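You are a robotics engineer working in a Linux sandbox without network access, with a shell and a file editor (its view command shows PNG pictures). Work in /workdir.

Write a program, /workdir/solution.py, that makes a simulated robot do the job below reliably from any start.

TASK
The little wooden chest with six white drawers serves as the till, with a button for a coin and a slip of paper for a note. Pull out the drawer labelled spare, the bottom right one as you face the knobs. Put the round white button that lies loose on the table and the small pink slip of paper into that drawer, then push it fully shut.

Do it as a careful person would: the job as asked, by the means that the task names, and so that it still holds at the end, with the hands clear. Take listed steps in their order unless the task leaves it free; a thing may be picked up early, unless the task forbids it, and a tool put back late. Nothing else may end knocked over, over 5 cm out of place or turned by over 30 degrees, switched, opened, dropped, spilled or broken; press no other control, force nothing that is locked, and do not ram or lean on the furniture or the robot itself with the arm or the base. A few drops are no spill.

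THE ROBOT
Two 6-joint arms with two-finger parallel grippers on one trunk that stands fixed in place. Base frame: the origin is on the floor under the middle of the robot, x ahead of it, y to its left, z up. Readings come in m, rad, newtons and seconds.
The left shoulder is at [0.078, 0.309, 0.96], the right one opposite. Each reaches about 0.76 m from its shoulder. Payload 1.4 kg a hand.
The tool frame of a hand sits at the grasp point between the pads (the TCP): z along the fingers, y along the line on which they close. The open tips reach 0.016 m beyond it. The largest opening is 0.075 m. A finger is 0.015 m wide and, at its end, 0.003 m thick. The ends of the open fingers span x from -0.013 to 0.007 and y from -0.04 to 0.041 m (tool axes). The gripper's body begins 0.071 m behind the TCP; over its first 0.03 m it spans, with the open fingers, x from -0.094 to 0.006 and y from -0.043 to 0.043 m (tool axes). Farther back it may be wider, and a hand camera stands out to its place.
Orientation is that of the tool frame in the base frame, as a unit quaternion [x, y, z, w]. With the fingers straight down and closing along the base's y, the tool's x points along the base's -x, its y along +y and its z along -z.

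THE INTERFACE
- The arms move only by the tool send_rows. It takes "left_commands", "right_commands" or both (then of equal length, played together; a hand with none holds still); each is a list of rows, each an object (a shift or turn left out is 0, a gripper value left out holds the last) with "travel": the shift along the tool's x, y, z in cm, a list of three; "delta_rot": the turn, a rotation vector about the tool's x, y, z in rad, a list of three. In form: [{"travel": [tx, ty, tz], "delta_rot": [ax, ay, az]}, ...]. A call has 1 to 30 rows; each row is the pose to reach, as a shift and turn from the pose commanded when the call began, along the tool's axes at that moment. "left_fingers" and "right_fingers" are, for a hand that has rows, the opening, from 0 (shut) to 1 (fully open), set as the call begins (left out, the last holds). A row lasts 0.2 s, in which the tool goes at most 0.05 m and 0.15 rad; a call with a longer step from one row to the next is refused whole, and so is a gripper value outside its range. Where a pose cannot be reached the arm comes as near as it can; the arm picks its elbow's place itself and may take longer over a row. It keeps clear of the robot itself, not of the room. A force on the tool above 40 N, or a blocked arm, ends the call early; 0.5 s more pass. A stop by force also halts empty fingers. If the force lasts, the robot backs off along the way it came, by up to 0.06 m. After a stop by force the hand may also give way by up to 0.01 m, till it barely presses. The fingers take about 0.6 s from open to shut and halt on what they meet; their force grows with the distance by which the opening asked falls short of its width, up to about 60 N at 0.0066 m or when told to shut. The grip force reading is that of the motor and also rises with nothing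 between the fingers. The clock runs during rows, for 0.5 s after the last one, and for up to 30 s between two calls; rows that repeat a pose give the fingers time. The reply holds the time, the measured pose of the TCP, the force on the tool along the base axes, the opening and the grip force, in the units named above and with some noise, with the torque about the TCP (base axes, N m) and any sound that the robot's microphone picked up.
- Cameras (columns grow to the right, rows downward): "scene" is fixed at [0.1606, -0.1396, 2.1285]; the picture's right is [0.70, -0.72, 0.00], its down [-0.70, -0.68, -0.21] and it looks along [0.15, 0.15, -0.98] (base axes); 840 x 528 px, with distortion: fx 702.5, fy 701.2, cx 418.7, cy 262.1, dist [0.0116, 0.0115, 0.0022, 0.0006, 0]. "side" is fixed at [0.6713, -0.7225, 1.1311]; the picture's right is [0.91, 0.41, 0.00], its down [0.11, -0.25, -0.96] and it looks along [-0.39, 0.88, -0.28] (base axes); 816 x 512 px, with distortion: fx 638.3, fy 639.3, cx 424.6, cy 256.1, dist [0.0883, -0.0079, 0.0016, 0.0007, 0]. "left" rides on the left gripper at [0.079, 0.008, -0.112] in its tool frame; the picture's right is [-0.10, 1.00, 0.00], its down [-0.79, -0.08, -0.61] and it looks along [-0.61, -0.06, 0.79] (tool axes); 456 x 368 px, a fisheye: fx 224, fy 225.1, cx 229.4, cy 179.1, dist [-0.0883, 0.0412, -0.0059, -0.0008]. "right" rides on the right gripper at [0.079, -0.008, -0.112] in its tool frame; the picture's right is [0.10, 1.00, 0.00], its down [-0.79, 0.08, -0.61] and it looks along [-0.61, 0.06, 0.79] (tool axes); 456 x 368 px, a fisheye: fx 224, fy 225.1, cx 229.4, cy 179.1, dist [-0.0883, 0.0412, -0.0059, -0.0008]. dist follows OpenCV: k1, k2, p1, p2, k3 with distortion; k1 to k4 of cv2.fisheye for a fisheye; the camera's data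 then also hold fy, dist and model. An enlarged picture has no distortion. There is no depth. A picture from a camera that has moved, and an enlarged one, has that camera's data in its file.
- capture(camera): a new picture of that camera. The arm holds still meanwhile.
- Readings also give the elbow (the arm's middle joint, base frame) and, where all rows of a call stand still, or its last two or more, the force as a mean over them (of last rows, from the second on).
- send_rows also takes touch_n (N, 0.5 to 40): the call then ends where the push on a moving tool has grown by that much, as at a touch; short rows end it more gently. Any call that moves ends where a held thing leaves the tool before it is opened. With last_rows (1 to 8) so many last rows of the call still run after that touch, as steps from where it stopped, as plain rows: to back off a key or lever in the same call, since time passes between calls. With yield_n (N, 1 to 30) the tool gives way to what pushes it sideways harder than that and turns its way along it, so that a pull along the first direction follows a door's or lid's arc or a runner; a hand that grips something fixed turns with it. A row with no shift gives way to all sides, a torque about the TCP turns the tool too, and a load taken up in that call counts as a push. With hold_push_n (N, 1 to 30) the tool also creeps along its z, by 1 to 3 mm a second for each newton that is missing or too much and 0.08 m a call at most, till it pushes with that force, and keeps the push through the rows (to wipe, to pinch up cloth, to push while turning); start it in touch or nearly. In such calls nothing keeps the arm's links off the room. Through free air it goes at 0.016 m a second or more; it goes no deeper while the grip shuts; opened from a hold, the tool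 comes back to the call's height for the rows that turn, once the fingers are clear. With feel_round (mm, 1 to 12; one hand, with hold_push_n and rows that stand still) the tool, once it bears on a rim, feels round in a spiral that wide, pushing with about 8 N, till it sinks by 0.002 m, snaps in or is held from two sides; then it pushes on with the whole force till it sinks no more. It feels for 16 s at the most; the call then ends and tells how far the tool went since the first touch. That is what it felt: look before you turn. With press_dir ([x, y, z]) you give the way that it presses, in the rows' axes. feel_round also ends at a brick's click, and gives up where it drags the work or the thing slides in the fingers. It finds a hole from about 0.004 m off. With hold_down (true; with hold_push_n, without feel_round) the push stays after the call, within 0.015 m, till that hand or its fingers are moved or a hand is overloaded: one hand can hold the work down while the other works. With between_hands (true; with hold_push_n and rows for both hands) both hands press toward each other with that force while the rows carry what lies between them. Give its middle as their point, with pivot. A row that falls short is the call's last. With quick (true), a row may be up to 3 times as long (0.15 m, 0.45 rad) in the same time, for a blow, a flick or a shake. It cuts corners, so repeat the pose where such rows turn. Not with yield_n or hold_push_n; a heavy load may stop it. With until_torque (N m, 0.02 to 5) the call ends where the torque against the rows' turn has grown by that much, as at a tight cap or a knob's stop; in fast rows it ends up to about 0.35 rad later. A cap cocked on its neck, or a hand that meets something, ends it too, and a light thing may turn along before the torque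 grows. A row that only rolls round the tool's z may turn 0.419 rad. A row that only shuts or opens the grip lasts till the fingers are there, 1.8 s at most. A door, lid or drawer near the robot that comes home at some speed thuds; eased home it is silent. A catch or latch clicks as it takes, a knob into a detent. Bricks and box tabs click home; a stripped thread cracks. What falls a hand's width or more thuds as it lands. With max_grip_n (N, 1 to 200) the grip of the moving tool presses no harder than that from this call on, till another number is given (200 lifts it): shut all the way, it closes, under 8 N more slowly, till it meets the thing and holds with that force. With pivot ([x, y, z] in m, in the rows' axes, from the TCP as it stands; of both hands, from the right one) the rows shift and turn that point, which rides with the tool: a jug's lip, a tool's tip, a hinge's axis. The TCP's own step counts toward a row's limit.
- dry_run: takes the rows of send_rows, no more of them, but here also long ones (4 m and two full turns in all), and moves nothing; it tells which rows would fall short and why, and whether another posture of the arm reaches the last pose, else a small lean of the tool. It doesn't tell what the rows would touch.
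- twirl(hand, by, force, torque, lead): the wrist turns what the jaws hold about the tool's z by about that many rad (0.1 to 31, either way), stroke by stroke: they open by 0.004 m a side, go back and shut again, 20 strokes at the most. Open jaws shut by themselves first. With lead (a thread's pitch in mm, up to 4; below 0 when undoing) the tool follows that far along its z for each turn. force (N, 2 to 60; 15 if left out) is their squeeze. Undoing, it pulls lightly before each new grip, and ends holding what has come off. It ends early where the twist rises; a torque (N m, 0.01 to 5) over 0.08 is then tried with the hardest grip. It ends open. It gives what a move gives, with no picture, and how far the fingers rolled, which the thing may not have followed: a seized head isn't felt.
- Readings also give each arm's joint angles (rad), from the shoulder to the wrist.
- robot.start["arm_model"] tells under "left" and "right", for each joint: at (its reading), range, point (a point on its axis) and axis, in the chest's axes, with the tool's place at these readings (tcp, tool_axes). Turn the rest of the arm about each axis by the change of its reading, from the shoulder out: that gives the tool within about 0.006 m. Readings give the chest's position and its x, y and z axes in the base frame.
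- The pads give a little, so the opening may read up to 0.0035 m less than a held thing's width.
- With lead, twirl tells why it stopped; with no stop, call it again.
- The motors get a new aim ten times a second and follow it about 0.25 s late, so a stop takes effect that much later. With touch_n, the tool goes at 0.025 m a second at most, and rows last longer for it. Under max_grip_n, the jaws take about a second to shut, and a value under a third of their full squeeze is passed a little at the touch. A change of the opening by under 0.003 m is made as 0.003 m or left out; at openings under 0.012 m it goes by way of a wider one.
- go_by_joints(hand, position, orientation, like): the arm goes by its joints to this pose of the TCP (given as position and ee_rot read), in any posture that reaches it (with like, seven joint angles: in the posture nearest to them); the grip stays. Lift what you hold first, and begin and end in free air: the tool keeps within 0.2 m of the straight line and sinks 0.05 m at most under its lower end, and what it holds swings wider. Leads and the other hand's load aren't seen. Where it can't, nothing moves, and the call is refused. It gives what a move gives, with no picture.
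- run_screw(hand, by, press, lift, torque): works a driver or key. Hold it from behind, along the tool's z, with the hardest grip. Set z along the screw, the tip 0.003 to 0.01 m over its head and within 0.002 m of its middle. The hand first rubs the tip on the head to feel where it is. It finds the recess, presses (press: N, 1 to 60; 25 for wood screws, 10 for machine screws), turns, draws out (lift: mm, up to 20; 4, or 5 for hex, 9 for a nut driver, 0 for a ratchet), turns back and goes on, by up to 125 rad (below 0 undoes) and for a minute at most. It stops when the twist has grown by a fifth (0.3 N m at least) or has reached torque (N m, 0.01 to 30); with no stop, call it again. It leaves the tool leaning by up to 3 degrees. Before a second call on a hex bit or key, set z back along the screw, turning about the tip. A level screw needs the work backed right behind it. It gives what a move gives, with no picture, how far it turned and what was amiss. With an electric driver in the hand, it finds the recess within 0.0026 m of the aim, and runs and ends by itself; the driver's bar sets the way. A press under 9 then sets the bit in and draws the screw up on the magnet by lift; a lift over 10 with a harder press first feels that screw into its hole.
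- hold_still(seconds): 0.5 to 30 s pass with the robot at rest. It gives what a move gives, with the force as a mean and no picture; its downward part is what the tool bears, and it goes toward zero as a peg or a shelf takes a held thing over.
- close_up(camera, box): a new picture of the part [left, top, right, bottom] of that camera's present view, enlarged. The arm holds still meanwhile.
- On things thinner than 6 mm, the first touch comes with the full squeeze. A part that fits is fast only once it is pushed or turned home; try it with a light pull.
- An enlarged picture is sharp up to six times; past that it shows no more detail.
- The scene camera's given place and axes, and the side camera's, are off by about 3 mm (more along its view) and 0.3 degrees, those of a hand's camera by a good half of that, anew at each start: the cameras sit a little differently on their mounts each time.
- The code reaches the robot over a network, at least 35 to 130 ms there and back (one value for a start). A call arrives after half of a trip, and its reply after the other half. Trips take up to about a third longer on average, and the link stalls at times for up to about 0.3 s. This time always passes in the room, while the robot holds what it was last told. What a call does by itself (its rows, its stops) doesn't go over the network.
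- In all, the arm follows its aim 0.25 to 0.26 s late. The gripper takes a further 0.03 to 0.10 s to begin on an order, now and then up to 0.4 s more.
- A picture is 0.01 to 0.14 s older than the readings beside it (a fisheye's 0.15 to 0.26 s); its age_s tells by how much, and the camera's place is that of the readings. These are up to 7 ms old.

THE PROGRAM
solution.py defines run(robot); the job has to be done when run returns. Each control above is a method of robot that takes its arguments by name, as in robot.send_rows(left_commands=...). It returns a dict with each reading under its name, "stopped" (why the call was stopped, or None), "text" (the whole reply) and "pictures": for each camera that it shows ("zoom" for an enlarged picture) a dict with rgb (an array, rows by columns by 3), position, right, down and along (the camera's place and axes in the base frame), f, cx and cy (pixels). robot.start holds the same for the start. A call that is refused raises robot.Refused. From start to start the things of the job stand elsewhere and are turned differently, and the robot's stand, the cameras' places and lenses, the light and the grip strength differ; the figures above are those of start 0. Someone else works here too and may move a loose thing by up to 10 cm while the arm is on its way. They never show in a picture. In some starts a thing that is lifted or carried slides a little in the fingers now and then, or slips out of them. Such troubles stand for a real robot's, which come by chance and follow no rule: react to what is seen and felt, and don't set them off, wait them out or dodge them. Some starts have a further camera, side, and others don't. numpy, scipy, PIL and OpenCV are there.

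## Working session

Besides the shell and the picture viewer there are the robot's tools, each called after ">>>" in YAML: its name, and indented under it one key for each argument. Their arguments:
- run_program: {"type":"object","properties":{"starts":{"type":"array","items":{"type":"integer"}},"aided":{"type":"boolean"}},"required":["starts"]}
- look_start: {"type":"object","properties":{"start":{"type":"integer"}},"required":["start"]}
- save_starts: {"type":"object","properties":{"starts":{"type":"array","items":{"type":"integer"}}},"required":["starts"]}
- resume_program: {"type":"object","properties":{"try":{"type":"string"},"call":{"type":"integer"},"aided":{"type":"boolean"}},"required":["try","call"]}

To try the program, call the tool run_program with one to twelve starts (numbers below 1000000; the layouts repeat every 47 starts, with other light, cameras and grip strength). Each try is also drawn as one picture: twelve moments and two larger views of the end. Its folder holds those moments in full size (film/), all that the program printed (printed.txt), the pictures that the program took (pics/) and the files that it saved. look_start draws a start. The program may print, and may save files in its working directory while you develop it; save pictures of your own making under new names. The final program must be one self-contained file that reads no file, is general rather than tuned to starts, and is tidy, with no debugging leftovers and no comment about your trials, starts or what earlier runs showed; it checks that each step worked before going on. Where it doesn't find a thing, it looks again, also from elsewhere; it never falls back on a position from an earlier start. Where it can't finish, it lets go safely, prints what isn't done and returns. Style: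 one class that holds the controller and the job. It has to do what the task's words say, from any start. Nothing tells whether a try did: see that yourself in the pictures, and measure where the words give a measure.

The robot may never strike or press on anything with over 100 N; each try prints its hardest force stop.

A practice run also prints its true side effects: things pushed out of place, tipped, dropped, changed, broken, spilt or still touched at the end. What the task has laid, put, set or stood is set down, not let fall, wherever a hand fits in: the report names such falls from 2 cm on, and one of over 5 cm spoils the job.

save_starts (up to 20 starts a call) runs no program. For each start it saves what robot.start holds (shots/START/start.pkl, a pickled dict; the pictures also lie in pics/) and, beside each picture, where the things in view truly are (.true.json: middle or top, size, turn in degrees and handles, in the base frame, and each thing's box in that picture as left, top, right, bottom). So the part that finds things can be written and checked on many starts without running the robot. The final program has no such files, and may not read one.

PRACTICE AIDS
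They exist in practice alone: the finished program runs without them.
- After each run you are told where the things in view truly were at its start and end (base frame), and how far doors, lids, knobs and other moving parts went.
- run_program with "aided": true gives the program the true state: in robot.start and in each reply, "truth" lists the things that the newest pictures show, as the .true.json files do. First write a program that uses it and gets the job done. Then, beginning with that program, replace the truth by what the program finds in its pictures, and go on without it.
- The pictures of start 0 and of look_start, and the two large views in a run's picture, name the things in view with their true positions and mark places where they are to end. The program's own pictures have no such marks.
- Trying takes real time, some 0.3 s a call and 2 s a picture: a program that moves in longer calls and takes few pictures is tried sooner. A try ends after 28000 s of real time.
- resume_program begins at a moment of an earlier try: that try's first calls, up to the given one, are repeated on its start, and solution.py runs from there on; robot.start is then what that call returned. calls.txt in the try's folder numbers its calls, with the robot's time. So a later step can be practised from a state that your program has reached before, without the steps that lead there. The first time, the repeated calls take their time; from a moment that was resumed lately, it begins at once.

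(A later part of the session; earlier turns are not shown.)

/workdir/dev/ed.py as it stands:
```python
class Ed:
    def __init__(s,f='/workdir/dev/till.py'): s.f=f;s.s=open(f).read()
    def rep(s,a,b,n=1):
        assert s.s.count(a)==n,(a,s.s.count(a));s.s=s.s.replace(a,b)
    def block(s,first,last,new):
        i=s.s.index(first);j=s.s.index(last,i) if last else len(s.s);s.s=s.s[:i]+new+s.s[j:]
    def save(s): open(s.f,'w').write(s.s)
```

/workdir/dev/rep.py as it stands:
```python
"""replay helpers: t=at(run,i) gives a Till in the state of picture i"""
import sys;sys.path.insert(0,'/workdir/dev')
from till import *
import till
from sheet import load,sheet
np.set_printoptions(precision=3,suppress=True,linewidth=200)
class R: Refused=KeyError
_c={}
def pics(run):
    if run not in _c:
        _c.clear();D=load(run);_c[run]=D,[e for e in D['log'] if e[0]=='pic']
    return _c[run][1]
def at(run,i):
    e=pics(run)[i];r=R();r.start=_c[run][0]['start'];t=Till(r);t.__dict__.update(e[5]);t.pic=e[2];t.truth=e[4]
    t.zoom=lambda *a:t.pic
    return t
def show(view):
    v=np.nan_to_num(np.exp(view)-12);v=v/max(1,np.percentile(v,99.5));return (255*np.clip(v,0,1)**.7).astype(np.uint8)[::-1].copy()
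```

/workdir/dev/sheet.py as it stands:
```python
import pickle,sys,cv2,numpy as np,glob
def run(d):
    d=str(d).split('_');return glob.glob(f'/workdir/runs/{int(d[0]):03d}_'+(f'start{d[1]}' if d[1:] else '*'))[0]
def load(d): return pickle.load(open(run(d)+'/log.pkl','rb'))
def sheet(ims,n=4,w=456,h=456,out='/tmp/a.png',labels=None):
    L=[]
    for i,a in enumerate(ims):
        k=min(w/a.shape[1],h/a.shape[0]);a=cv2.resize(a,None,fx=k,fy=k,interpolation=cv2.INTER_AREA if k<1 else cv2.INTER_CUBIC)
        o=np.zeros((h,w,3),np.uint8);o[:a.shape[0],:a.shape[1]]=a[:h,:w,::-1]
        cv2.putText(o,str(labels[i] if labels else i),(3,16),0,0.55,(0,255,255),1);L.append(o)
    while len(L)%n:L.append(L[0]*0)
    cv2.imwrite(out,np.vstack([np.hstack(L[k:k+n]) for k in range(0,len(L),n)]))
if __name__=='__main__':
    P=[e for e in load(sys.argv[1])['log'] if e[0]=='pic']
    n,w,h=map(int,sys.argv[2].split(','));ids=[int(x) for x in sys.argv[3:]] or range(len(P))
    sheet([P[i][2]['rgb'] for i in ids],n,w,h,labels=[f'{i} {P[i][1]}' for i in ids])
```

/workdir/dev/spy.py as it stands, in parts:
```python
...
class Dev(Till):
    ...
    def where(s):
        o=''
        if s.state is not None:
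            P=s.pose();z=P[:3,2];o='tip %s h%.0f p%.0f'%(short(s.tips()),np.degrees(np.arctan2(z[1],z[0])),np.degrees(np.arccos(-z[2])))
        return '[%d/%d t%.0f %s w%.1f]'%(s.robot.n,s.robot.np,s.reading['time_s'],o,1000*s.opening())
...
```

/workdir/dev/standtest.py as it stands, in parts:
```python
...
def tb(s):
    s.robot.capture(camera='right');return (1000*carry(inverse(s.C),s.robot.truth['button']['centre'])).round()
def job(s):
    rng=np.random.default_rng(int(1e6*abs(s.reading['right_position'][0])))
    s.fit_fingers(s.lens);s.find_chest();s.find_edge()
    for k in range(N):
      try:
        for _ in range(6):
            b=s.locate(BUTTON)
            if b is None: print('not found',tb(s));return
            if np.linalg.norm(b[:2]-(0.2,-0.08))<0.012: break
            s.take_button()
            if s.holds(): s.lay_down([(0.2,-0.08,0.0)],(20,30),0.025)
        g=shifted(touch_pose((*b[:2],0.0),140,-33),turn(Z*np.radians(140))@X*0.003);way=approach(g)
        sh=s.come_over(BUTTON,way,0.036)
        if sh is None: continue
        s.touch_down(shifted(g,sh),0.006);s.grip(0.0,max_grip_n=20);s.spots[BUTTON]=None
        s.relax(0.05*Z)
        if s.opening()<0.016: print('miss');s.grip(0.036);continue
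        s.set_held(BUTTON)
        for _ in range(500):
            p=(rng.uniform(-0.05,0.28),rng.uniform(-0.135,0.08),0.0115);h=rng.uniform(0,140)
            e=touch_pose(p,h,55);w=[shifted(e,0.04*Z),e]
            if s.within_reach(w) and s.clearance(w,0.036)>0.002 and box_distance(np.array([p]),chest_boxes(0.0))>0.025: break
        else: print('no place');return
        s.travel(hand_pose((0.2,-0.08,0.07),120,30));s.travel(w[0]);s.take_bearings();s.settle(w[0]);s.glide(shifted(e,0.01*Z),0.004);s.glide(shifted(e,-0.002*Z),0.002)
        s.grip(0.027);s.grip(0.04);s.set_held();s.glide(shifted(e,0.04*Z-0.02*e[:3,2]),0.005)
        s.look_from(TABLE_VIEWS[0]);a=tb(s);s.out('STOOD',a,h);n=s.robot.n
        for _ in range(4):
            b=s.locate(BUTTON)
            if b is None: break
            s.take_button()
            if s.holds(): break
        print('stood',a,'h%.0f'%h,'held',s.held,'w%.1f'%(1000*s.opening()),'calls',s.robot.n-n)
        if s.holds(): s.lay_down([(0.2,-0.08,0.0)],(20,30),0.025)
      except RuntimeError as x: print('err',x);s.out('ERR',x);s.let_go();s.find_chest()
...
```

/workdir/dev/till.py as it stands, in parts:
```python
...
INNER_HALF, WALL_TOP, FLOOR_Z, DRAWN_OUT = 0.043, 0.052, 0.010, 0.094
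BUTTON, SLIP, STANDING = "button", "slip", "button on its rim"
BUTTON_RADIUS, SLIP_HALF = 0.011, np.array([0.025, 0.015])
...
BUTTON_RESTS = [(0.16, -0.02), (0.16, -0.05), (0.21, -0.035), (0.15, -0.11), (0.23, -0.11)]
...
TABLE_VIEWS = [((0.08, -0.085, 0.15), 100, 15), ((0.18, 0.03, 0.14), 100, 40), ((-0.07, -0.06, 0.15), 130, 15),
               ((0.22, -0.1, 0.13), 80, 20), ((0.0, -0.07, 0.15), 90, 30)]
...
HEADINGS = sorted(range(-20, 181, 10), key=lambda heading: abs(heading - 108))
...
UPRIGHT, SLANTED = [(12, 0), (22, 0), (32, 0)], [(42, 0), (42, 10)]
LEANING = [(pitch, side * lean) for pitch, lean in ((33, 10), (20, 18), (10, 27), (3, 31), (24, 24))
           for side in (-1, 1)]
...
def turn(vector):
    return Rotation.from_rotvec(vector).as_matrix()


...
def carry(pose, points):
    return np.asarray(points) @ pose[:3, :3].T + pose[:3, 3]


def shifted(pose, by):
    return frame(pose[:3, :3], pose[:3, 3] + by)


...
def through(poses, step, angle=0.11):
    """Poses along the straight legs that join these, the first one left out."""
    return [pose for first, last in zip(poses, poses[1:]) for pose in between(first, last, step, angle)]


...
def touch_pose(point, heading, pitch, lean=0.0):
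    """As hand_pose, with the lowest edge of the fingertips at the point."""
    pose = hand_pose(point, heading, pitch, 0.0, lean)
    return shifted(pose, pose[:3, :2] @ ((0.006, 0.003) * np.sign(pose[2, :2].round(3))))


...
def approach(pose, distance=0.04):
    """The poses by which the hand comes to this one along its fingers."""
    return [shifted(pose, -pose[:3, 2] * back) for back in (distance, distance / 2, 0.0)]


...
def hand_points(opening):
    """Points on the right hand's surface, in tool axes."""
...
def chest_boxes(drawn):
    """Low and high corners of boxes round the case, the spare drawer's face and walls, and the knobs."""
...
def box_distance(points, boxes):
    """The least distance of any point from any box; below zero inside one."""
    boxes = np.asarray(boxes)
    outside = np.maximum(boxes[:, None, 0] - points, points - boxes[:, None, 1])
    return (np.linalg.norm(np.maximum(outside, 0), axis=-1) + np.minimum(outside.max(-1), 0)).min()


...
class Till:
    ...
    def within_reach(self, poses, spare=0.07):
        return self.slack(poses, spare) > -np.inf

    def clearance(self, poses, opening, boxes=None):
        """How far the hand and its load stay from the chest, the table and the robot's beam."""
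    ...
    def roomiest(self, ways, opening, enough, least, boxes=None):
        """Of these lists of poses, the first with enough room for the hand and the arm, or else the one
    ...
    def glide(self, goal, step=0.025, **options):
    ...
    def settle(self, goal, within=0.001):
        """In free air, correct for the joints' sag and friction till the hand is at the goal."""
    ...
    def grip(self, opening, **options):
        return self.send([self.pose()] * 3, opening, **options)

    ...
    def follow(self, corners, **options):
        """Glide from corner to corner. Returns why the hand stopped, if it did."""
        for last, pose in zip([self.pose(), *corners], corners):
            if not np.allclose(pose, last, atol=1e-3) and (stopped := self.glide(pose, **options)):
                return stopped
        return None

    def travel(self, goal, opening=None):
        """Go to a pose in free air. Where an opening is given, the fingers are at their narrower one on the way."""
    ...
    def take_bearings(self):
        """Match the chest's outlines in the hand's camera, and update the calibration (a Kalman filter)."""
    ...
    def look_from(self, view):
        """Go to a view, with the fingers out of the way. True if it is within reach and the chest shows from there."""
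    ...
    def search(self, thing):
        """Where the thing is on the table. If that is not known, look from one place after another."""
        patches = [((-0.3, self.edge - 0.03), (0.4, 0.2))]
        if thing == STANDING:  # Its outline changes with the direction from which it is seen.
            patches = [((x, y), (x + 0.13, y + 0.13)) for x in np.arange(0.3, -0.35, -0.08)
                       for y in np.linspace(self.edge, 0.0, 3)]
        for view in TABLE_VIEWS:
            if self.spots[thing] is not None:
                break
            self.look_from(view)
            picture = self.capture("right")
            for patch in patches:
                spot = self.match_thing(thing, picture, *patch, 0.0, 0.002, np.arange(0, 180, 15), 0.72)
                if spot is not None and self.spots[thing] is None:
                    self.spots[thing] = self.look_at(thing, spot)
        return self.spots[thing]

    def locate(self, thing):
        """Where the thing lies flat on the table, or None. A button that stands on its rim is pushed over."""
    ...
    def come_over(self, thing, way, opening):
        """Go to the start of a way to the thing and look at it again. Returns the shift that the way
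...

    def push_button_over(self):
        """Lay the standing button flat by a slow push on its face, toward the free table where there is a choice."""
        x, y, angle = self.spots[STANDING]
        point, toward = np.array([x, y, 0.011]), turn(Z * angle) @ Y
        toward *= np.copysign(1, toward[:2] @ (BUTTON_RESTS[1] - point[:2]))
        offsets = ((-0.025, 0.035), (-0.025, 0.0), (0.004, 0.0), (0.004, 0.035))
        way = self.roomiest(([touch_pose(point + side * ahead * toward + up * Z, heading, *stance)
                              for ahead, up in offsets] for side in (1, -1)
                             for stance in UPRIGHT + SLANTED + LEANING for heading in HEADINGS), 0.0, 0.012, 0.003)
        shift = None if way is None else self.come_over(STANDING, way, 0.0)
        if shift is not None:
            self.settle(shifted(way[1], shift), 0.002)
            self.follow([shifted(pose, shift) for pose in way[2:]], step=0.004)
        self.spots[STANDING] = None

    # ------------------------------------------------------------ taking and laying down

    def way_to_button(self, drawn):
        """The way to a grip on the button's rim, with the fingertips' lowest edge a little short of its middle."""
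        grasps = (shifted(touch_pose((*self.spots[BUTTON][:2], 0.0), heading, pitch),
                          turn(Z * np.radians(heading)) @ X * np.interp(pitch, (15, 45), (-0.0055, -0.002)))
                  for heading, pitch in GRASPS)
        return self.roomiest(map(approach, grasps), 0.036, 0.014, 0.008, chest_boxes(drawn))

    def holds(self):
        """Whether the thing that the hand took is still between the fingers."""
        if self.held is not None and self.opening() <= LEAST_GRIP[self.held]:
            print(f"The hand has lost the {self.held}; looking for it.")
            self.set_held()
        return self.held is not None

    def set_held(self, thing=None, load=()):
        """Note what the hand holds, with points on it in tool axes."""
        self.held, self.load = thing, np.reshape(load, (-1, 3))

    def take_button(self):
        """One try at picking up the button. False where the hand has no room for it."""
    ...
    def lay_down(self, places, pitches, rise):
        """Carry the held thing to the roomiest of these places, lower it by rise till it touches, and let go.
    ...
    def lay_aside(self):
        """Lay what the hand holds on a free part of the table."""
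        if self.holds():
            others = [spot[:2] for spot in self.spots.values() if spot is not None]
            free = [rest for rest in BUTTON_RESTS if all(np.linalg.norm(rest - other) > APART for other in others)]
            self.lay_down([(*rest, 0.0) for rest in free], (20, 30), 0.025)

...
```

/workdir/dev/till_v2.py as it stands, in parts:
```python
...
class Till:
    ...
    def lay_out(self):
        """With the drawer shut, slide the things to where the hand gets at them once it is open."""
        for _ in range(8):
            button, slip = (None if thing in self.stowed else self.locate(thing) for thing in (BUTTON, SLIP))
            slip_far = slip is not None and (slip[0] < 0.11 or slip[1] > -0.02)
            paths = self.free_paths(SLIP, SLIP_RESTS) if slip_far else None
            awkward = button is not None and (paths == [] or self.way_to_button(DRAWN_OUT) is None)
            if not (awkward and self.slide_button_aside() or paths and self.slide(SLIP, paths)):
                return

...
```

```bash
cd /workdir && python - <<'EOF'
import sys;sys.path.insert(0,'dev')
from ed import Ed
e=Ed('dev/standtest.py')
e.block("        for _ in range(6):\n            b=s.locate","        sh=s.come_over","""        b=s.locate(BUTTON)
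        if b is None: print('not found',tb(s));return
        way=s.roomiest((approach(shifted(touch_pose((*b[:2],0.0),h,48),turn(Z*np.radians(h))@X*-0.002)) for h in HEADINGS),0.036,0.006,0.0)
        if way is None:
            s.take_button();s.lay_aside();continue
        g=way[2]
""")
e.block("            p=(rng","        s.look_from(TABLE_VIEWS[0])","""            p=(rng.uniform(0.0,0.28),rng.uniform(-0.125,0.06),0.0115);h=rng.uniform(-60,180)
            e=shifted(touch_pose(p,h,-40),0*Z);w=[touch_pose((*p[:2],0.06),h,q) for q in (10,-15,-40)]+[e]
            if s.within_reach(through(w,.02),0.03) and s.clearance(w,0.036)>-0.004 and s.clearance(w[:3],0.036)>0.015 and box_distance(np.array([p]),chest_boxes(0.0))>0.04 and min(box_distance(carry(e,hand_points(0.036)),chest_boxes(0.0)),1)>0.012: break
        else: print('no place');return
        s.travel(w[0]);s.take_bearings();s.follow(w[1:3]);s.settle(w[2]);s.glide(shifted(e,0.012*Z),0.004);s.glide(shifted(e,0.001*Z),0.002)
        s.grip(0.027);s.grip(0.04);s.set_held();s.glide(w[2],0.005);s.follow(w[1::-1])
""")
e.rep("        if s.holds(): s.lay_down([(0.2,-0.08,0.0)],(20,30),0.025)\n      except","        s.lay_aside()\n      except")
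e.rep("N=6","N=7")
e.save()
EOF
cp dev/standtest.py solution.py
```

```text
(no output)
```

>>> run_program:
  starts: [2047,2026]
  aided: true

```text
start 2047: the program ran to its end; ended at 252 s after 203 calls; force stops 0; side effects: none; picture: runs/039_start2047/film.png
truly, at the start (base frame, m): spare drawer middle [0.459, 0.03, 0.782], slid to 0.0 (shut 0.0, open 0.095); button middle [0.539, -0.028, 0.762], turned -75.0 degrees; pink offcut of collage paper middle [0.276, 0.035, 0.761], its own corners [[0.276, 0.006, 0.76], [0.301, 0.05, 0.76], [0.275, 0.065, 0.76], [0.25, 0.021, 0.76]], 100% lying open; brown offcut of collage paper middle [0.283, 0.545, 0.761], its own corners [[0.263, 0.523, 0.76], [0.311, 0.538, 0.76], [0.302, 0.566, 0.76], [0.254, 0.552, 0.76]], 100% lying open; papered torso middle [0.171, 0.517, 0.766], turned -45.0 degrees; pearl flourish middle [0.23, 0.611, 0.762], turned -45.0 degrees; buttons drawer middle [0.459, 0.03, 0.838], slid to 0.0 (shut 0.0, open 0.095); white torso middle [0.118, 0.57, 0.766], turned -45.0 degrees; pearl flourish middle [0.201, 0.64, 0.762], turned -45.0 degrees; blossoms drawer middle [0.386, 0.103, 0.838], slid to 0.0 (shut 0.0, open 0.095); flourish card middle [0.187, 0.654, 0.76], turned -45.0 degrees; buds drawer middle [0.312, 0.177, 0.838], slid to 0.0 (shut 0.0, open 0.095); rhinestone flourish middle [0.172, 0.669, 0.762], turned -45.0 degrees; peach-rose dress form middle [0.503, 0.361, 0.779], turned -38.0 degrees; white lace strip middle [0.233, 0.7, 0.761], its own corners [[0.163, 0.758, 0.76], [0.278, 0.622, 0.76], [0.303, 0.642, 0.76], [0.187, 0.779, 0.761]], 100% lying open; trim chest middle [0.399, 0.117, 0.819], turned -45.0 degrees
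truly, at the end (base frame, m): spare drawer middle [0.467, 0.039, 0.782], slid to 0.0012 (shut 0.0, open 0.095); button middle [0.551, -0.09, 0.762], turned -56.0 degrees; pink offcut of collage paper middle [0.276, 0.035, 0.761], its own corners [[0.276, 0.006, 0.76], [0.301, 0.05, 0.76], [0.275, 0.065, 0.76], [0.25, 0.021, 0.76]], 100% lying open; white paper rose middle [0.66, -0.016, 0.772], turned -82.0 degrees; white paper rose middle [0.627, 0.018, 0.772], turned -180.0 degrees; buttons drawer middle [0.467, 0.039, 0.838], slid to 0.0009 (shut 0.0, open 0.095); green rose tray middle [0.661, 0.018, 0.767], turned -45.0 degrees; white paper rose middle [0.696, 0.018, 0.772], turned 36.0 degrees; white paper rose middle [0.661, 0.053, 0.772], turned -126.0 degrees; small craft tongs middle [0.751, 0.002, 0.766], turned 45.0 degrees; brown offcut of collage paper middle [0.283, 0.545, 0.761], its own corners [[0.263, 0.523, 0.76], [0.311, 0.538, 0.76], [0.302, 0.566, 0.76], [0.254, 0.552, 0.76]], 100% lying open; papered torso middle [0.171, 0.517, 0.766], turned -45.0 degrees; blossoms drawer middle [0.397, 0.116, 0.838], slid to 0.0009 (shut 0.0, open 0.095); cameos drawer middle [0.396, 0.115, 0.782], slid to 0.0014 (shut 0.0, open 0.095); trim chest middle [0.411, 0.129, 0.819], turned -47.0 degrees; pink paper rose middle [0.749, 0.071, 0.772], turned -90.0 degrees
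truly, parts that move: spare drawer slides from 0 (shut) to 95 (open) mm: 0 at the start, 0 to 1.3 on the way, 1.2 at the end; buttons drawer slides from 0 (shut) to 95 (open) mm: 0 at the start, 0 to 1.2 on the way, 0.9 at the end; blossoms drawer slides from 0 (shut) to 95 (open) mm: 0 at the start, 0 to 0.9 on the way, 0.9 at the end; buds drawer slides from 0 (shut) to 95 (open) mm: 0 at the start, 0 to 1.3 on the way, 1.3 at the end; cameos drawer slides from 0 (shut) to 95 (open) mm: 0 at the start, 0 to 1.4 on the way, 1.4 at the end; glue sticks drawer slides from 0 (shut) to 95 (open) mm: 0 at the start, 0 to 1.4 on the way, 1.4 at the end
miss
stood [  25. -118.   11.] h169 held button w20.6 calls 52
miss
miss
miss
miss

start 2026: the program ran to its end; ended at 637 s after 513 calls; force stops 0; side effects: drawer buds was changed; picture: runs/039_start2026/film.png
truly, at the start (base frame, m): spare drawer middle [0.459, 0.03, 0.782], slid to 0.0 (shut 0.0, open 0.095); button middle [0.357, -0.109, 0.762], turned 58.0 degrees; pink offcut of collage paper middle [0.276, 0.035, 0.761], its own corners [[0.276, 0.006, 0.76], [0.301, 0.05, 0.76], [0.275, 0.065, 0.76], [0.25, 0.021, 0.76]], 100% lying open; buds drawer middle [0.312, 0.177, 0.838], slid to 0.0 (shut 0.0, open 0.095); blossoms drawer middle [0.386, 0.103, 0.838], slid to 0.0 (shut 0.0, open 0.095); trim chest middle [0.399, 0.117, 0.819], turned -45.0 degrees; glue sticks drawer middle [0.312, 0.177, 0.782], slid to 0.0 (shut 0.0, open 0.095); cameos drawer middle [0.386, 0.103, 0.782], slid to 0.0 (shut 0.0, open 0.095); buttons drawer middle [0.459, 0.03, 0.838], slid to 0.0 (shut 0.0, open 0.095); pearl-trimmed dress form middle [0.581, 0.315, 0.872], turned -57.0 degrees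; peach-rose dress form middle [0.503, 0.361, 0.779], turned -38.0 degrees; white paper rose middle [0.627, 0.018, 0.772], turned -180.0 degrees
truly, at the end (base frame, m): spare drawer middle [0.464, 0.038, 0.782], slid to 0.0007 (shut 0.0, open 0.095); button middle [0.566, -0.094, 0.762], turned 97.0 degrees; pink offcut of collage paper middle [0.276, 0.035, 0.761], its own corners [[0.276, 0.006, 0.76], [0.301, 0.05, 0.76], [0.275, 0.065, 0.76], [0.25, 0.021, 0.76]], 100% lying open; white paper rose middle [0.66, -0.016, 0.772], turned -82.0 degrees; white paper rose middle [0.627, 0.018, 0.772], turned -180.0 degrees; green rose tray middle [0.661, 0.018, 0.767], turned -45.0 degrees; buttons drawer middle [0.464, 0.039, 0.838], slid to 0.0005 (shut 0.0, open 0.095); white paper rose middle [0.696, 0.018, 0.772], turned 36.0 degrees; white paper rose middle [0.661, 0.053, 0.772], turned -126.0 degrees; small craft tongs middle [0.751, 0.002, 0.766], turned 45.0 degrees; brown offcut of collage paper middle [0.283, 0.545, 0.761], its own corners [[0.263, 0.523, 0.76], [0.311, 0.538, 0.76], [0.302, 0.566, 0.76], [0.254, 0.552, 0.76]], 100% lying open; papered torso middle [0.171, 0.517, 0.766], turned -45.0 degrees; pink paper rose middle [0.749, 0.071, 0.772], turned -90.0 degrees; pink paper rose middle [0.714, 0.106, 0.772], turned 63.0 degrees; blossoms drawer middle [0.394, 0.115, 0.838], slid to 0.0013 (shut 0.0, open 0.095); cameos drawer middle [0.394, 0.115, 0.782], slid to 0.0015 (shut 0.0, open 0.095)
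truly, parts that move: spare drawer slides from 0 (shut) to 95 (open) mm: 0 at the start, 0 to 0.7 on the way, 0.7 at the end; buds drawer slides from 0 (shut) to 95 (open) mm: 0 at the start, 0 to 10.3 on the way, 10.3 at the end; blossoms drawer slides from 0 (shut) to 95 (open) mm: 0 at the start, 0 to 1.3 on the way, 1.3 at the end; glue sticks drawer slides from 0 (shut) to 95 (open) mm: 0 at the start, 0 to 2.2 on the way, 2.2 at the end; cameos drawer slides from 0 (shut) to 95 (open) mm: 0 at the start, 0 to 1.5 on the way, 1.5 at the end; buttons drawer slides from 0 (shut) to 95 (open) mm: 0 at the start, 0 to 0.5 on the way, 0.5 at the end
miss
stood [  4. -72.  11.] h177 held button w20.7 calls 53
stood [ 257. -111.   11.] h-48 held button w20.7 calls 85
stood [272. -72.  11.] h-54 held button w20.7 calls 84
stood [239. -46.  11.] h154 held button w20.7 calls 49
miss
miss
```

```bash
cd /workdir && python - <<'EOF'
import sys;sys.path.insert(0,'dev')
from rep import *
for run in ('39_2047','39_2026'):
    last=None
    for i,e in enumerate(pics(run)):
        T={t['name']:t for t in e[4] or []}
        if 'spare drawer' in T:
            c=np.array(T['spare drawer']['centre'])
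            if last is not None and np.abs(c-last[0]).max()>0.0015: print(run,'moved',c-last[0],'between',last[1:],(i,e[1],e[3]['time_s']))
            last=(c,i,e[1],e[3]['time_s'])
EOF
grep -n -e STOOD -e "push_button_over" -e "look_at" -e '!' runs/039_start2026/trace.txt | sed -E 's/ +/ /g; s/ s\[.*//; s/button on its rim/ST/' | cut -c1-170 | sed -n 4,44p
```

```text
39_2047 moved [0.008 0.009 0.   ] between (18, '', 83.7) (19, '', 110.2)
39_2026 moved [0.005 0.008 0.   ] between (15, '', 62.1) (16, '', 86.6)
40: ! 52 ['the right forearm leant on something, up to 26 N']
41: ! 53 ['the right forearm leant on something, up to 26 N']
43: ! 54 ['the right forearm leant on something, up to 26 N']
45: ! 55 ['the right forearm leant on something, up to 24 N']
46: ! 56 ['the right forearm leant on something, up to 10 N']
50:STOOD [ 4. -72. 11.] 177.4858622857339
54: look_at button [ 6. -75. 0.] -> None [66/21 t89 tip [ 77.8 -87.6 146.9] h102 p14 w74.6] TRUE b[ 4.2 -71.8 11. ]
63: look_at button [126. 139. 0.] -> None [75/26 t99 tip [-64.6 -68.9 136.3] h133 p13 w74.6] TRUE b[ 4.2 -71.8 11. ]
68: look_at button [ -2. -73. 0.] -> None [80/29 t104 tip [221.8 -98. 141.9] h80 p22 w74.6] TRUE b[ 4.2 -71.8 11. ]
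74: look_at button [128. 139. 0.] -> None [85/32 t109 tip [ 4.3 -73.3 145.2] h91 p28 w74.6] TRUE b[ 4.2 -71.8 11. ]
88: look_at ST [ 8. -77. 1570.8] -> [ 8.6 -78.6 1623.2] [90/35 t113 tip [ 76.7 -86.2 153.7] h97 p15 w74.6] TRUE b[ 4.2 -71.8 11. ]
94: > push_button_over
99: look_at ST [ 8.6 -78.6 1623.2] -> [ 6.6 -80. 1597. ] [94/37 t119 tip [-14.4 -82.5 48.1] h172 p11 w0.0] TRUE b[ 4.2 -71.8 11. ]
101: push_button_over -> None [100/37 t127 tip [ 3.7 -83.4 37.4] h176 p12 w0.0] cpu1
108: look_at button [ 22. -79. 0.] -> [ 21. -78.6 0. ] [106/40 t133 tip [ 78.8 -83.1 150.3] h104 p15 w74.6] TRUE b[ 16.3 -71.1 2. ]
114: look_at button [ 21. -78.6 0. ] -> [ 14. -78.4 0. ] [110/42 t138 tip [ 34.3 -93.2 46. ] h107 p36 w35.6] TRUE b[ 16.3 -71.1 2. ]
129: look_at button [162. -23. 0.] -> [162.4 -23. 0. ] [133/45 t166 tip [ 84.1 -83.4 154.1] h98 p16 w74.6] TRUE b[160.5 -18.8 2. ]
142:STOOD [ 257. -111. 11.] -47.95416758865446
152: look_at button [126. 139. 0.] -> None [174/56 t227 tip [-66.7 -65. 135.7] h133 p13 w75.0] TRUE b[ 257.4 -111.4 11. ]
157: look_at button [184. 159. 0.] -> None [179/59 t232 tip [221.9 -98.7 145.7] h80 p22 w75.0] TRUE b[ 257.4 -111.4 11. ]
162: look_at button [132. 139. 0.] -> None [184/62 t237 tip [ -0.3 -72.3 141.7] h90 p29 w75.0] TRUE b[ 257.4 -111.4 11. ]
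170: look_at ST [ 266. -111. 785.4] -> [ 264.6 -110. 733. ] [189/65 t240 tip [ 78.4 -87.3 157.8] h98 p16 w75.0] TRUE b[ 257.4 -111.4 11. ]
181: > push_button_over
185: push_button_over -> None [196/66 t253 tip [ 257.6 -103.2 34.1] h117 p12 w0.0] cpu0
198: look_at button [126. 137. 0.] -> None [210/73 t268 tip [-63.1 -64.9 140.8] h133 p14 w75.0] TRUE b[ 233.3 -136.9 11. ]
206: look_at button [246. 173. 0.] -> None [219/78 t277 tip [ 4.7 -71.1 146.1] h91 p29 w75.0] TRUE b[ 233.3 -136.9 11. ]
213: look_at ST [ 242. -137. 1047.2] -> [ 240.2 -136.4 863.9] [224/81 t281 tip [ 77.2 -84.4 156.3] h98 p16 w75.0] TRUE b[ 233.3 -136.9 11. ]
225: > push_button_over
229: push_button_over -> None [232/82 t293 tip [ 231.1 -130.2 35.1] h116 p11 w0.0] cpu0
236: look_at button [ 222. -135. 0.] -> [ 222. -135.4 0. ] [238/85 t298 tip [ 81.2 -83.3 151.2] h97 p15 w74.6] TRUE b[ 219.2 -134.1 2. ]
242: look_at button [ 222. -135.4 0. ] -> [ 218.4 -140.2 0. ] [242/87 t302 tip [ 223.8 -144.9 46.4] h109 p15 w35.6] TRUE b[ 219.2 -134.1 2. ]
257: look_at button [164. -21. 0.] -> [162.6 -20.4 0. ] [264/90 t328 tip [ 83.6 -84.1 153.7] h98 p16 w75.0] TRUE b[160.5 -17.4 2. ]
270:STOOD [272. -72. 11.] -54.24821333582444
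274: look_at button [286. -67. 0.] -> None [297/97 t379 tip [ 81.3 -84.5 141.7] h101 p14 w74.6] TRUE b[271.5 -71.8 11. ]
279: look_at button [188. 159. 0.] -> None [302/100 t383 tip [175.5 28.5 147.8] h101 p40 w74.6] TRUE b[271.5 -71.8 11. ]
287: look_at button [282. -67. 0.] -> None [311/105 t393 tip [ 218.3 -101.4 142. ] h79 p21 w74.6] TRUE b[271.5 -71.8 11. ]
293: look_at button [130. 141. 0.] -> None [316/108 t397 tip [ 2.9 -67.4 143.8] h91 p29 w74.6] TRUE b[271.5 -71.8 11. ]
299: look_at ST [280. -69. 785.4] -> [277.6 -69.6 680.7] [321/111 t401 tip [ 76.5 -87.3 157.1] h97 p16 w74.6] TRUE b[271.5 -71.8 11. ]
309: > push_button_over
314: look_at ST [277.6 -69.6 680.7] -> [270.2 -73.4 497.4] [325/113 t406 tip [292.9 -84. 48.4] h109 p22 w0.0] TRUE b[271.5 -71.8 11. ]
315: push_button_over -> None [325/113 t406 tip [292.9 -84. 48.4] h109 p22 w0.0] cpu1
```

```bash
cd /workdir && python - <<'EOF'
import sys;sys.path.insert(0,'dev')
from ed import Ed
e=Ed()
e.block('    def push_button_over(','    # ------------------------------------------------------------ taking and laying down','''    def push_button_over(self):
        """Lay the standing button flat by a slow push on its face, toward the free table where there is a
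        choice. The fingers stand square to it, so that it cannot turn aside and roll."""
        x, y, angle = self.spots[STANDING]
        point, toward = np.array([x, y, 0.012]), turn(Z * angle) @ Y
        toward *= np.copysign(1, toward[:2] @ (BUTTON_RESTS[1] - point[:2]))
        headings = [heading for heading in HEADINGS if (heading - np.degrees(angle) + 8) % 90 < 16]
        offsets = ((-0.028, 0.035), (-0.028, 0.0), (0.002, 0.0), (0.002, 0.035))
        pushes = ((touch_pose(point, heading, *stance), side * toward)
                  for side in (1, -1) for stance in UPRIGHT + SLANTED + LEANING for heading in headings)
        way = self.roomiest((approach(pose, 0.045)[:1] + [shifted(pose, far * ahead + up * Z) for far, up in offsets]
                             for pose, ahead in pushes), 0.012, 0.012, 0.003)
        if way is not None:
            shift = self.come_over(STANDING, way, 0.012)
            if shift is None:
                return
            self.glide(shifted(way[1], shift))
            self.settle(shifted(way[2], shift), 0.002)
            self.follow([shifted(pose, shift) for pose in way[3:]], step=0.004)
        self.spots[STANDING] = None

''')
e.block('        for _ in range(4):\n            if self.spots[STANDING]','        return self.spots[thing]\n\n    def in_drawer','''        for _ in range(8):
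            if self.spots[STANDING] is not None:
                self.push_button_over()
            elif self.search(thing) is not None or thing == SLIP or self.search(STANDING) is None:
                break
''')
e.save()
e=Ed('dev/standtest.py')
e.rep("and min(box_distance(carry(e,hand_points(0.036)),chest_boxes(0.0)),1)>0.012","and (p[0]>0.15 or h<90) and box_distance(carry(e,hand_points(0.036)),chest_boxes(0.0))>0.012")
e.rep("h,48)","h,45)");e.rep("touch_pose(p,h,-40)","touch_pose(p,h,-42)");e.rep("(10,-15,-40)","(10,-15,-42)")
e.rep("print('miss')","print('miss',s.where())")
e.rep("'calls',s.robot.n-n)","'calls',s.robot.n-n,'pushes',open('trace.txt').read().split('STOOD')[-1].count('> push_b'))")
e.save()
EOF
grep -h -B3 -e "^ grip 0 " runs/039_start20{47,26}/trace.txt | grep -e "grip 0 " -e look_at | sed -E 's/ +/ /g; s/ s\[.*//; s/look_at button \[[^]]*\] ->/L/; s/\[[0-9]+\/[0-9]+ t[0-9]+//' | cut -c1-120 | paste - - | cut -c1-200; cp dev/standtest.py solution.py
```

```text
 L [96.6 60.7 0. ]  tip [ 73.4 -87.7 145.2] h105 p15 w75.0] TRUE b[97.6 61.1 2. ]	 grip 0 -> None  tip [95.7 67.9 8.3] h139 p49 w0.0] 
 grip 0 -> None  tip [118. 48.1 7.3] h109 p49 w20.6] 	 L [159.6 -23.9 0. ]  tip [ 83.4 -86.9 151.6] h98 p15 w74.8] TRUE b[158.4 -18.1 2. ]
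 grip 0 -> None  tip [160.1 -18.8 3.4] h109 p48 w20.6] 	 L [154.6 -12.9 0. ]  tip [ 82.7 -88.1 144. ] h101 p14 w75.0] TRUE b[154.1 -6.8 2. ]
 grip 0 -> None  tip [157.2 -5.8 3.2] h109 p49 w20.6] 	 L [151.6 -2.9 0. ]  tip [ 80.4 -88.1 141.2] h103 p14 w75.0] TRUE b[151.3 3.1 2. ]
 grip 0 -> None  tip [153.3 2.2 3.2] h109 p49 w0.0] 	 L [150.4 6.5 0. ]  tip [ 83.3 -85.7 149.1] h98 p15 w75.0] TRUE b[149.9 13. 2. ]
 grip 0 -> None  tip [152.6 13.2 3.3] h109 p49 w0.0] 	 L [ 26.4 -125. 0. ]  tip [ 76.2 -84.4 149.4] h104 p15 w75.0] TRUE b[ 26.2 -124.9 2. ]
 grip 0 -> None  tip [ 28.7 -118.2 7.2] h109 p49 w0.0] 	 L [112.6 -88.4 0. ]  tip [ 81.6 -83.6 156. ] h99 p16 w75.0] TRUE b[113.1 -88.8 2. ]
 grip 0 -> None  tip [114.6 -82.9 5.4] h109 p49 w20.7] 	 L [162.4 -23. 0. ]  tip [ 84.1 -83.4 154.1] h98 p16 w74.6] TRUE b[160.5 -18.8 2. ]
 grip 0 -> None  tip [166.1 -14.2 4.6] h109 p49 w20.5] 	 L [162.6 -20.4 0. ]  tip [ 83.6 -84.1 153.7] h98 p16 w75.0] TRUE b[160.5 -17.4 2. ]
 grip 0 -> None  tip [164.2 -12.5 4.9] h109 p49 w20.5] 	 L [163. -20. 0.]  tip [ 83.3 -83.9 154.2] h97 p16 w75.0] TRUE b[161.2 -16.7 2. ]
 grip 0 -> None  tip [165.8 -11.5 5. ] h109 p49 w20.5] 	 L [163.6 -21. 0. ]  tip [ 82. -84.6 153.9] h100 p15 w75.0] TRUE b[161.9 -17.4 2. ]
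 grip 0 -> None  tip [167. -12.9 4.7] h109 p49 w0.0] 	 L [161. 13.4 0. ]  tip [ 81.8 -84.1 149.8] h98 p15 w75.0] TRUE b[159.8 17.3 2. ]
 grip 0 -> None  tip [162.8 21.3 5.1] h109 p49 w0.9] 	
```

>>> run_program:
  starts: [2022,2026,2035]
  aided: true

```text
start 2022: the program ran to its end; ended at 498 s after 379 calls; force stops 0; side effects: none; picture: runs/040_start2022/film.png
truly, at the start (base frame, m): spare drawer middle [0.459, 0.1, 0.782], slid to 0.0 (shut 0.0, open 0.095); button middle [0.436, -0.005, 0.762], turned 5.0 degrees; pink offcut of collage paper middle [0.276, 0.106, 0.761], its own corners [[0.276, 0.077, 0.76], [0.301, 0.12, 0.76], [0.275, 0.135, 0.76], [0.25, 0.092, 0.76]], 100% lying open; buds drawer middle [0.312, 0.247, 0.838], slid to 0.0 (shut 0.0, open 0.095); blossoms drawer middle [0.386, 0.174, 0.838], slid to 0.0 (shut 0.0, open 0.095); trim chest middle [0.4, 0.187, 0.819], turned -45.0 degrees; glue sticks drawer middle [0.312, 0.247, 0.782], slid to 0.0 (shut 0.0, open 0.095); cameos drawer middle [0.386, 0.174, 0.782], slid to 0.0 (shut 0.0, open 0.095); buttons drawer middle [0.459, 0.1, 0.838], slid to 0.0 (shut 0.0, open 0.095); pearl-trimmed dress form middle [0.581, 0.385, 0.872], turned -57.0 degrees; white paper rose middle [0.627, 0.089, 0.772], turned -180.0 degrees; peach-rose dress form middle [0.504, 0.431, 0.779], turned -38.0 degrees; white paper rose middle [0.661, 0.123, 0.772], turned -126.0 degrees; green rose tray middle [0.661, 0.088, 0.767], turned -45.0 degrees; kraft paper sheet middle [0.534, 0.45, 0.761], its own corners [[0.218, 0.468, 0.76], [0.564, 0.123, 0.76], [0.861, 0.421, 0.76], [0.516, 0.766, 0.76]], 100% lying open; white paper rose middle [0.66, 0.054, 0.772], turned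 -82.0 degrees
truly, at the end (base frame, m): spare drawer middle [0.459, 0.1, 0.782], slid to 0.0 (shut 0.0, open 0.095); button middle [0.532, -0.053, 0.762], turned 26.0 degrees; pink offcut of collage paper middle [0.276, 0.106, 0.761], its own corners [[0.276, 0.077, 0.76], [0.301, 0.12, 0.76], [0.275, 0.135, 0.76], [0.25, 0.092, 0.76]], 100% lying open; buttons drawer middle [0.459, 0.1, 0.838], slid to 0.0 (shut 0.0, open 0.095); white paper rose middle [0.66, 0.054, 0.772], turned -82.0 degrees; white paper rose middle [0.627, 0.089, 0.772], turned -180.0 degrees; green rose tray middle [0.661, 0.088, 0.767], turned -45.0 degrees; white paper rose middle [0.696, 0.089, 0.772], turned 36.0 degrees; white paper rose middle [0.661, 0.123, 0.772], turned -126.0 degrees; buds drawer middle [0.312, 0.247, 0.838], slid to 0.0 (shut 0.0, open 0.095); small craft tongs middle [0.751, 0.072, 0.766], turned 45.0 degrees; blossoms drawer middle [0.386, 0.174, 0.838], slid to 0.0 (shut 0.0, open 0.095); cameos drawer middle [0.386, 0.174, 0.782], slid to 0.0 (shut 0.0, open 0.095); trim chest middle [0.4, 0.187, 0.819], turned -45.0 degrees; papered torso middle [0.171, 0.588, 0.766], turned -45.0 degrees; brown offcut of collage paper middle [0.283, 0.615, 0.761], its own corners [[0.263, 0.594, 0.76], [0.311, 0.608, 0.76], [0.302, 0.637, 0.76], [0.255, 0.622, 0.76]], 100% lying open
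truly, parts that move: spare drawer slides from 0 (shut) to 95 (open) mm: 0 at the start, 0 to 0 on the way, 0 at the end; buds drawer slides from 0 (shut) to 95 (open) mm: 0 at the start, 0 to 0 on the way, 0 at the end; blossoms drawer slides from 0 (shut) to 95 (open) mm: 0 at the start, 0 to 0 on the way, 0 at the end; glue sticks drawer slides from 0 (shut) to 95 (open) mm: 0 at the start, 0 to 0 on the way, 0 at the end; cameos drawer slides from 0 (shut) to 95 (open) mm: 0 at the start, 0 to 0 on the way, 0 at the end; buttons drawer slides from 0 (shut) to 95 (open) mm: 0 at the start, 0 to 0 on the way, 0 at the end; glue gun trigger turns from 0 (shut) to 20 (open) degrees: -0 at the start, -0 to -0 on the way, -0 at the end
stood [ 71. -35.  11.] h-35 held button w21.1 calls 17 pushes 0
stood [221. -85.  11.] h-35 held button w20.5 calls 52 pushes 1
stood [  35. -120.    2.] h-13 held button w20.8 calls 14 pushes 0
stood [ 216. -116.    2.] h169 held button w20.8 calls 14 pushes 0
stood [ 32. -71.   2.] h-17 held button w20.8 calls 13 pushes 0
miss [378/103 t496 tip [161.5 -25.   43.4] h110 p45 w0.0]

start 2026: the program ran to its end; ended at 740 s after 572 calls; force stops 0; side effects: none; picture: runs/040_start2026/film.png
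truly, at the start (base frame, m): spare drawer middle [0.459, 0.03, 0.782], slid to 0.0 (shut 0.0, open 0.095); button middle [0.357, -0.109, 0.762], turned 58.0 degrees; pink offcut of collage paper middle [0.276, 0.035, 0.761], its own corners [[0.276, 0.006, 0.76], [0.301, 0.05, 0.76], [0.275, 0.065, 0.76], [0.25, 0.021, 0.76]], 100% lying open; buds drawer middle [0.312, 0.177, 0.838], slid to 0.0 (shut 0.0, open 0.095); blossoms drawer middle [0.386, 0.103, 0.838], slid to 0.0 (shut 0.0, open 0.095); trim chest middle [0.399, 0.117, 0.819], turned -45.0 degrees; glue sticks drawer middle [0.312, 0.177, 0.782], slid to 0.0 (shut 0.0, open 0.095); cameos drawer middle [0.386, 0.103, 0.782], slid to 0.0 (shut 0.0, open 0.095); buttons drawer middle [0.459, 0.03, 0.838], slid to 0.0 (shut 0.0, open 0.095); pearl-trimmed dress form middle [0.581, 0.315, 0.872], turned -57.0 degrees; peach-rose dress form middle [0.503, 0.361, 0.779], turned -38.0 degrees; white paper rose middle [0.627, 0.018, 0.772], turned -180.0 degrees
truly, at the end (base frame, m): spare drawer middle [0.459, 0.03, 0.782], slid to 0.0 (shut 0.0, open 0.095); button middle [0.525, -0.132, 0.762], turned 71.0 degrees; pink offcut of collage paper middle [0.276, 0.035, 0.761], its own corners [[0.276, 0.006, 0.76], [0.301, 0.05, 0.76], [0.275, 0.065, 0.76], [0.25, 0.021, 0.76]], 100% lying open; buttons drawer middle [0.459, 0.03, 0.838], slid to 0.0 (shut 0.0, open 0.095); white paper rose middle [0.66, -0.016, 0.772], turned -82.0 degrees; white paper rose middle [0.627, 0.018, 0.772], turned -180.0 degrees; green rose tray middle [0.661, 0.018, 0.767], turned -45.0 degrees; white paper rose middle [0.696, 0.018, 0.772], turned 36.0 degrees; white paper rose middle [0.661, 0.053, 0.772], turned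 -126.0 degrees; small craft tongs middle [0.751, 0.002, 0.766], turned 45.0 degrees; brown offcut of collage paper middle [0.283, 0.545, 0.761], its own corners [[0.263, 0.523, 0.76], [0.311, 0.538, 0.76], [0.302, 0.566, 0.76], [0.254, 0.552, 0.76]], 100% lying open; papered torso middle [0.171, 0.517, 0.766], turned -45.0 degrees; cameos drawer middle [0.386, 0.103, 0.782], slid to 0.0 (shut 0.0, open 0.095); blossoms drawer middle [0.386, 0.103, 0.838], slid to 0.0 (shut 0.0, open 0.095); trim chest middle [0.399, 0.117, 0.819], turned -45.0 degrees; pearl flourish middle [0.23, 0.611, 0.762], turned -45.0 degrees
truly, parts that move: spare drawer slides from 0 (shut) to 95 (open) mm: 0 at the start, 0 to 0 on the way, 0 at the end; buds drawer slides from 0 (shut) to 95 (open) mm: 0 at the start, 0 to 0 on the way, 0 at the end; blossoms drawer slides from 0 (shut) to 95 (open) mm: 0 at the start, 0 to 0 on the way, 0 at the end; glue sticks drawer slides from 0 (shut) to 95 (open) mm: 0 at the start, 0 to 0 on the way, 0 at the end; cameos drawer slides from 0 (shut) to 95 (open) mm: 0 at the start, 0 to 0 on the way, 0 at the end; buttons drawer slides from 0 (shut) to 95 (open) mm: 0 at the start, 0 to 0 on the way, 0 at the end
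stood [ 267. -104.   11.] h-48 held button w20.7 calls 52 pushes 1
stood [264. -75.  11.] h-54 held button w20.7 calls 52 pushes 1
stood [  1. -86.  11.] h-37 held button w20.9 calls 54 pushes 1
stood [  91. -114.    2.] h-14 held button w20.7 calls 13 pushes 0
stood [ 84. -80.  11.] h-6 held button w20.7 calls 53 pushes 1
miss [475/142 t612 tip [164.7 -17.1  43.6] h110 p46 w0.0]
stood [ -1. -99.  11.] h-25 held button w20.7 calls 52 pushes 1

start 2035: the program ran to its end; ended at 484 s after 374 calls; force stops 0; side effects: none; picture: runs/040_start2035/film.png
truly, at the start (base frame, m): spare drawer middle [0.495, 0.065, 0.782], slid to 0.0 (shut 0.0, open 0.095); button middle [0.487, -0.045, 0.762], turned -171.0 degrees; pink offcut of collage paper middle [0.311, 0.071, 0.761], its own corners [[0.312, 0.042, 0.76], [0.337, 0.085, 0.76], [0.311, 0.1, 0.76], [0.286, 0.057, 0.76]], 100% lying open; papered torso middle [0.206, 0.553, 0.766], turned -45.0 degrees; brown offcut of collage paper middle [0.318, 0.58, 0.761], its own corners [[0.299, 0.558, 0.76], [0.346, 0.573, 0.76], [0.338, 0.601, 0.76], [0.29, 0.587, 0.76]], 100% lying open; white torso middle [0.153, 0.606, 0.766], turned -45.0 degrees; pearl flourish middle [0.266, 0.646, 0.762], turned -45.0 degrees; buds drawer middle [0.348, 0.212, 0.838], slid to 0.0 (shut 0.0, open 0.095); pearl flourish middle [0.237, 0.675, 0.762], turned -45.0 degrees; blossoms drawer middle [0.421, 0.138, 0.838], slid to 0.0 (shut 0.0, open 0.095); buttons drawer middle [0.495, 0.065, 0.838], slid to 0.0 (shut 0.0, open 0.095); flourish card middle [0.223, 0.689, 0.76], turned -45.0 degrees; glue sticks drawer middle [0.348, 0.212, 0.782], slid to 0.0 (shut 0.0, open 0.095); rhinestone flourish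 middle [0.208, 0.704, 0.762], turned -45.0 degrees; bare torso middle [0.1, 0.659, 0.766], turned -45.0 degrees; cameos drawer middle [0.421, 0.138, 0.782], slid to 0.0 (shut 0.0, open 0.095)
truly, at the end (base frame, m): spare drawer middle [0.496, 0.066, 0.782], slid to 0.0 (shut 0.0, open 0.095); button middle [0.538, -0.118, 0.762], turned -86.0 degrees; pink offcut of collage paper middle [0.311, 0.071, 0.761], its own corners [[0.312, 0.042, 0.76], [0.337, 0.085, 0.76], [0.311, 0.1, 0.76], [0.286, 0.057, 0.76]], 100% lying open; buttons drawer middle [0.496, 0.066, 0.838], slid to 0.0 (shut 0.0, open 0.095); white paper rose middle [0.696, 0.019, 0.772], turned -82.0 degrees; white paper rose middle [0.662, 0.053, 0.772], turned -180.0 degrees; green rose tray middle [0.697, 0.053, 0.767], turned -45.0 degrees; white paper rose middle [0.731, 0.053, 0.772], turned 36.0 degrees; papered torso middle [0.206, 0.553, 0.766], turned -45.0 degrees; white paper rose middle [0.697, 0.088, 0.772], turned -126.0 degrees; brown offcut of collage paper middle [0.318, 0.58, 0.761], its own corners [[0.299, 0.558, 0.76], [0.346, 0.573, 0.76], [0.338, 0.601, 0.76], [0.29, 0.587, 0.76]], 100% lying open; cameos drawer middle [0.422, 0.139, 0.782], slid to 0.0 (shut 0.0, open 0.095); small craft tongs middle [0.786, 0.037, 0.766], turned 45.0 degrees; blossoms drawer middle [0.422, 0.139, 0.838], slid to 0.0 (shut 0.0, open 0.095); trim chest middle [0.436, 0.153, 0.819], turned -45.0 degrees; white torso middle [0.153, 0.606, 0.766], turned -45.0 degrees
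truly, parts that move: spare drawer slides from 0 (shut) to 95 (open) mm: 0 at the start, 0 to 0 on the way, 0 at the end; buds drawer slides from 0 (shut) to 95 (open) mm: 0 at the start, 0 to 0 on the way, 0 at the end; blossoms drawer slides from 0 (shut) to 95 (open) mm: 0 at the start, 0 to 0 on the way, 0 at the end; buttons drawer slides from 0 (shut) to 95 (open) mm: 0 at the start, 0 to 0 on the way, 0 at the end; glue sticks drawer slides from 0 (shut) to 95 (open) mm: 0 at the start, 0 to 0 on the way, 0 at the end; cameos drawer slides from 0 (shut) to 95 (open) mm: 0 at the start, 0 to 0 on the way, 0 at the end
stood [114. -73.   2.] h-48 held button w20.4 calls 14 pushes 0
miss [88/25 t113 tip [164.9 -46.5  42.3] h110 p45 w0.0]
stood [ 99. -18.   2.] h-37 held button w20.4 calls 14 pushes 0
miss [161/42 t214 tip [163.9 -48.1  42.4] h110 p45 w0.0]
stood [165. -85.   2.] h176 held button w20.9 calls 13 pushes 0
stood [ 25. -94.  11.] h-26 held button w20.6 calls 47 pushes 1
stood [ 53. -71.   2.] h-32 held button w20.4 calls 14 pushes 0
```

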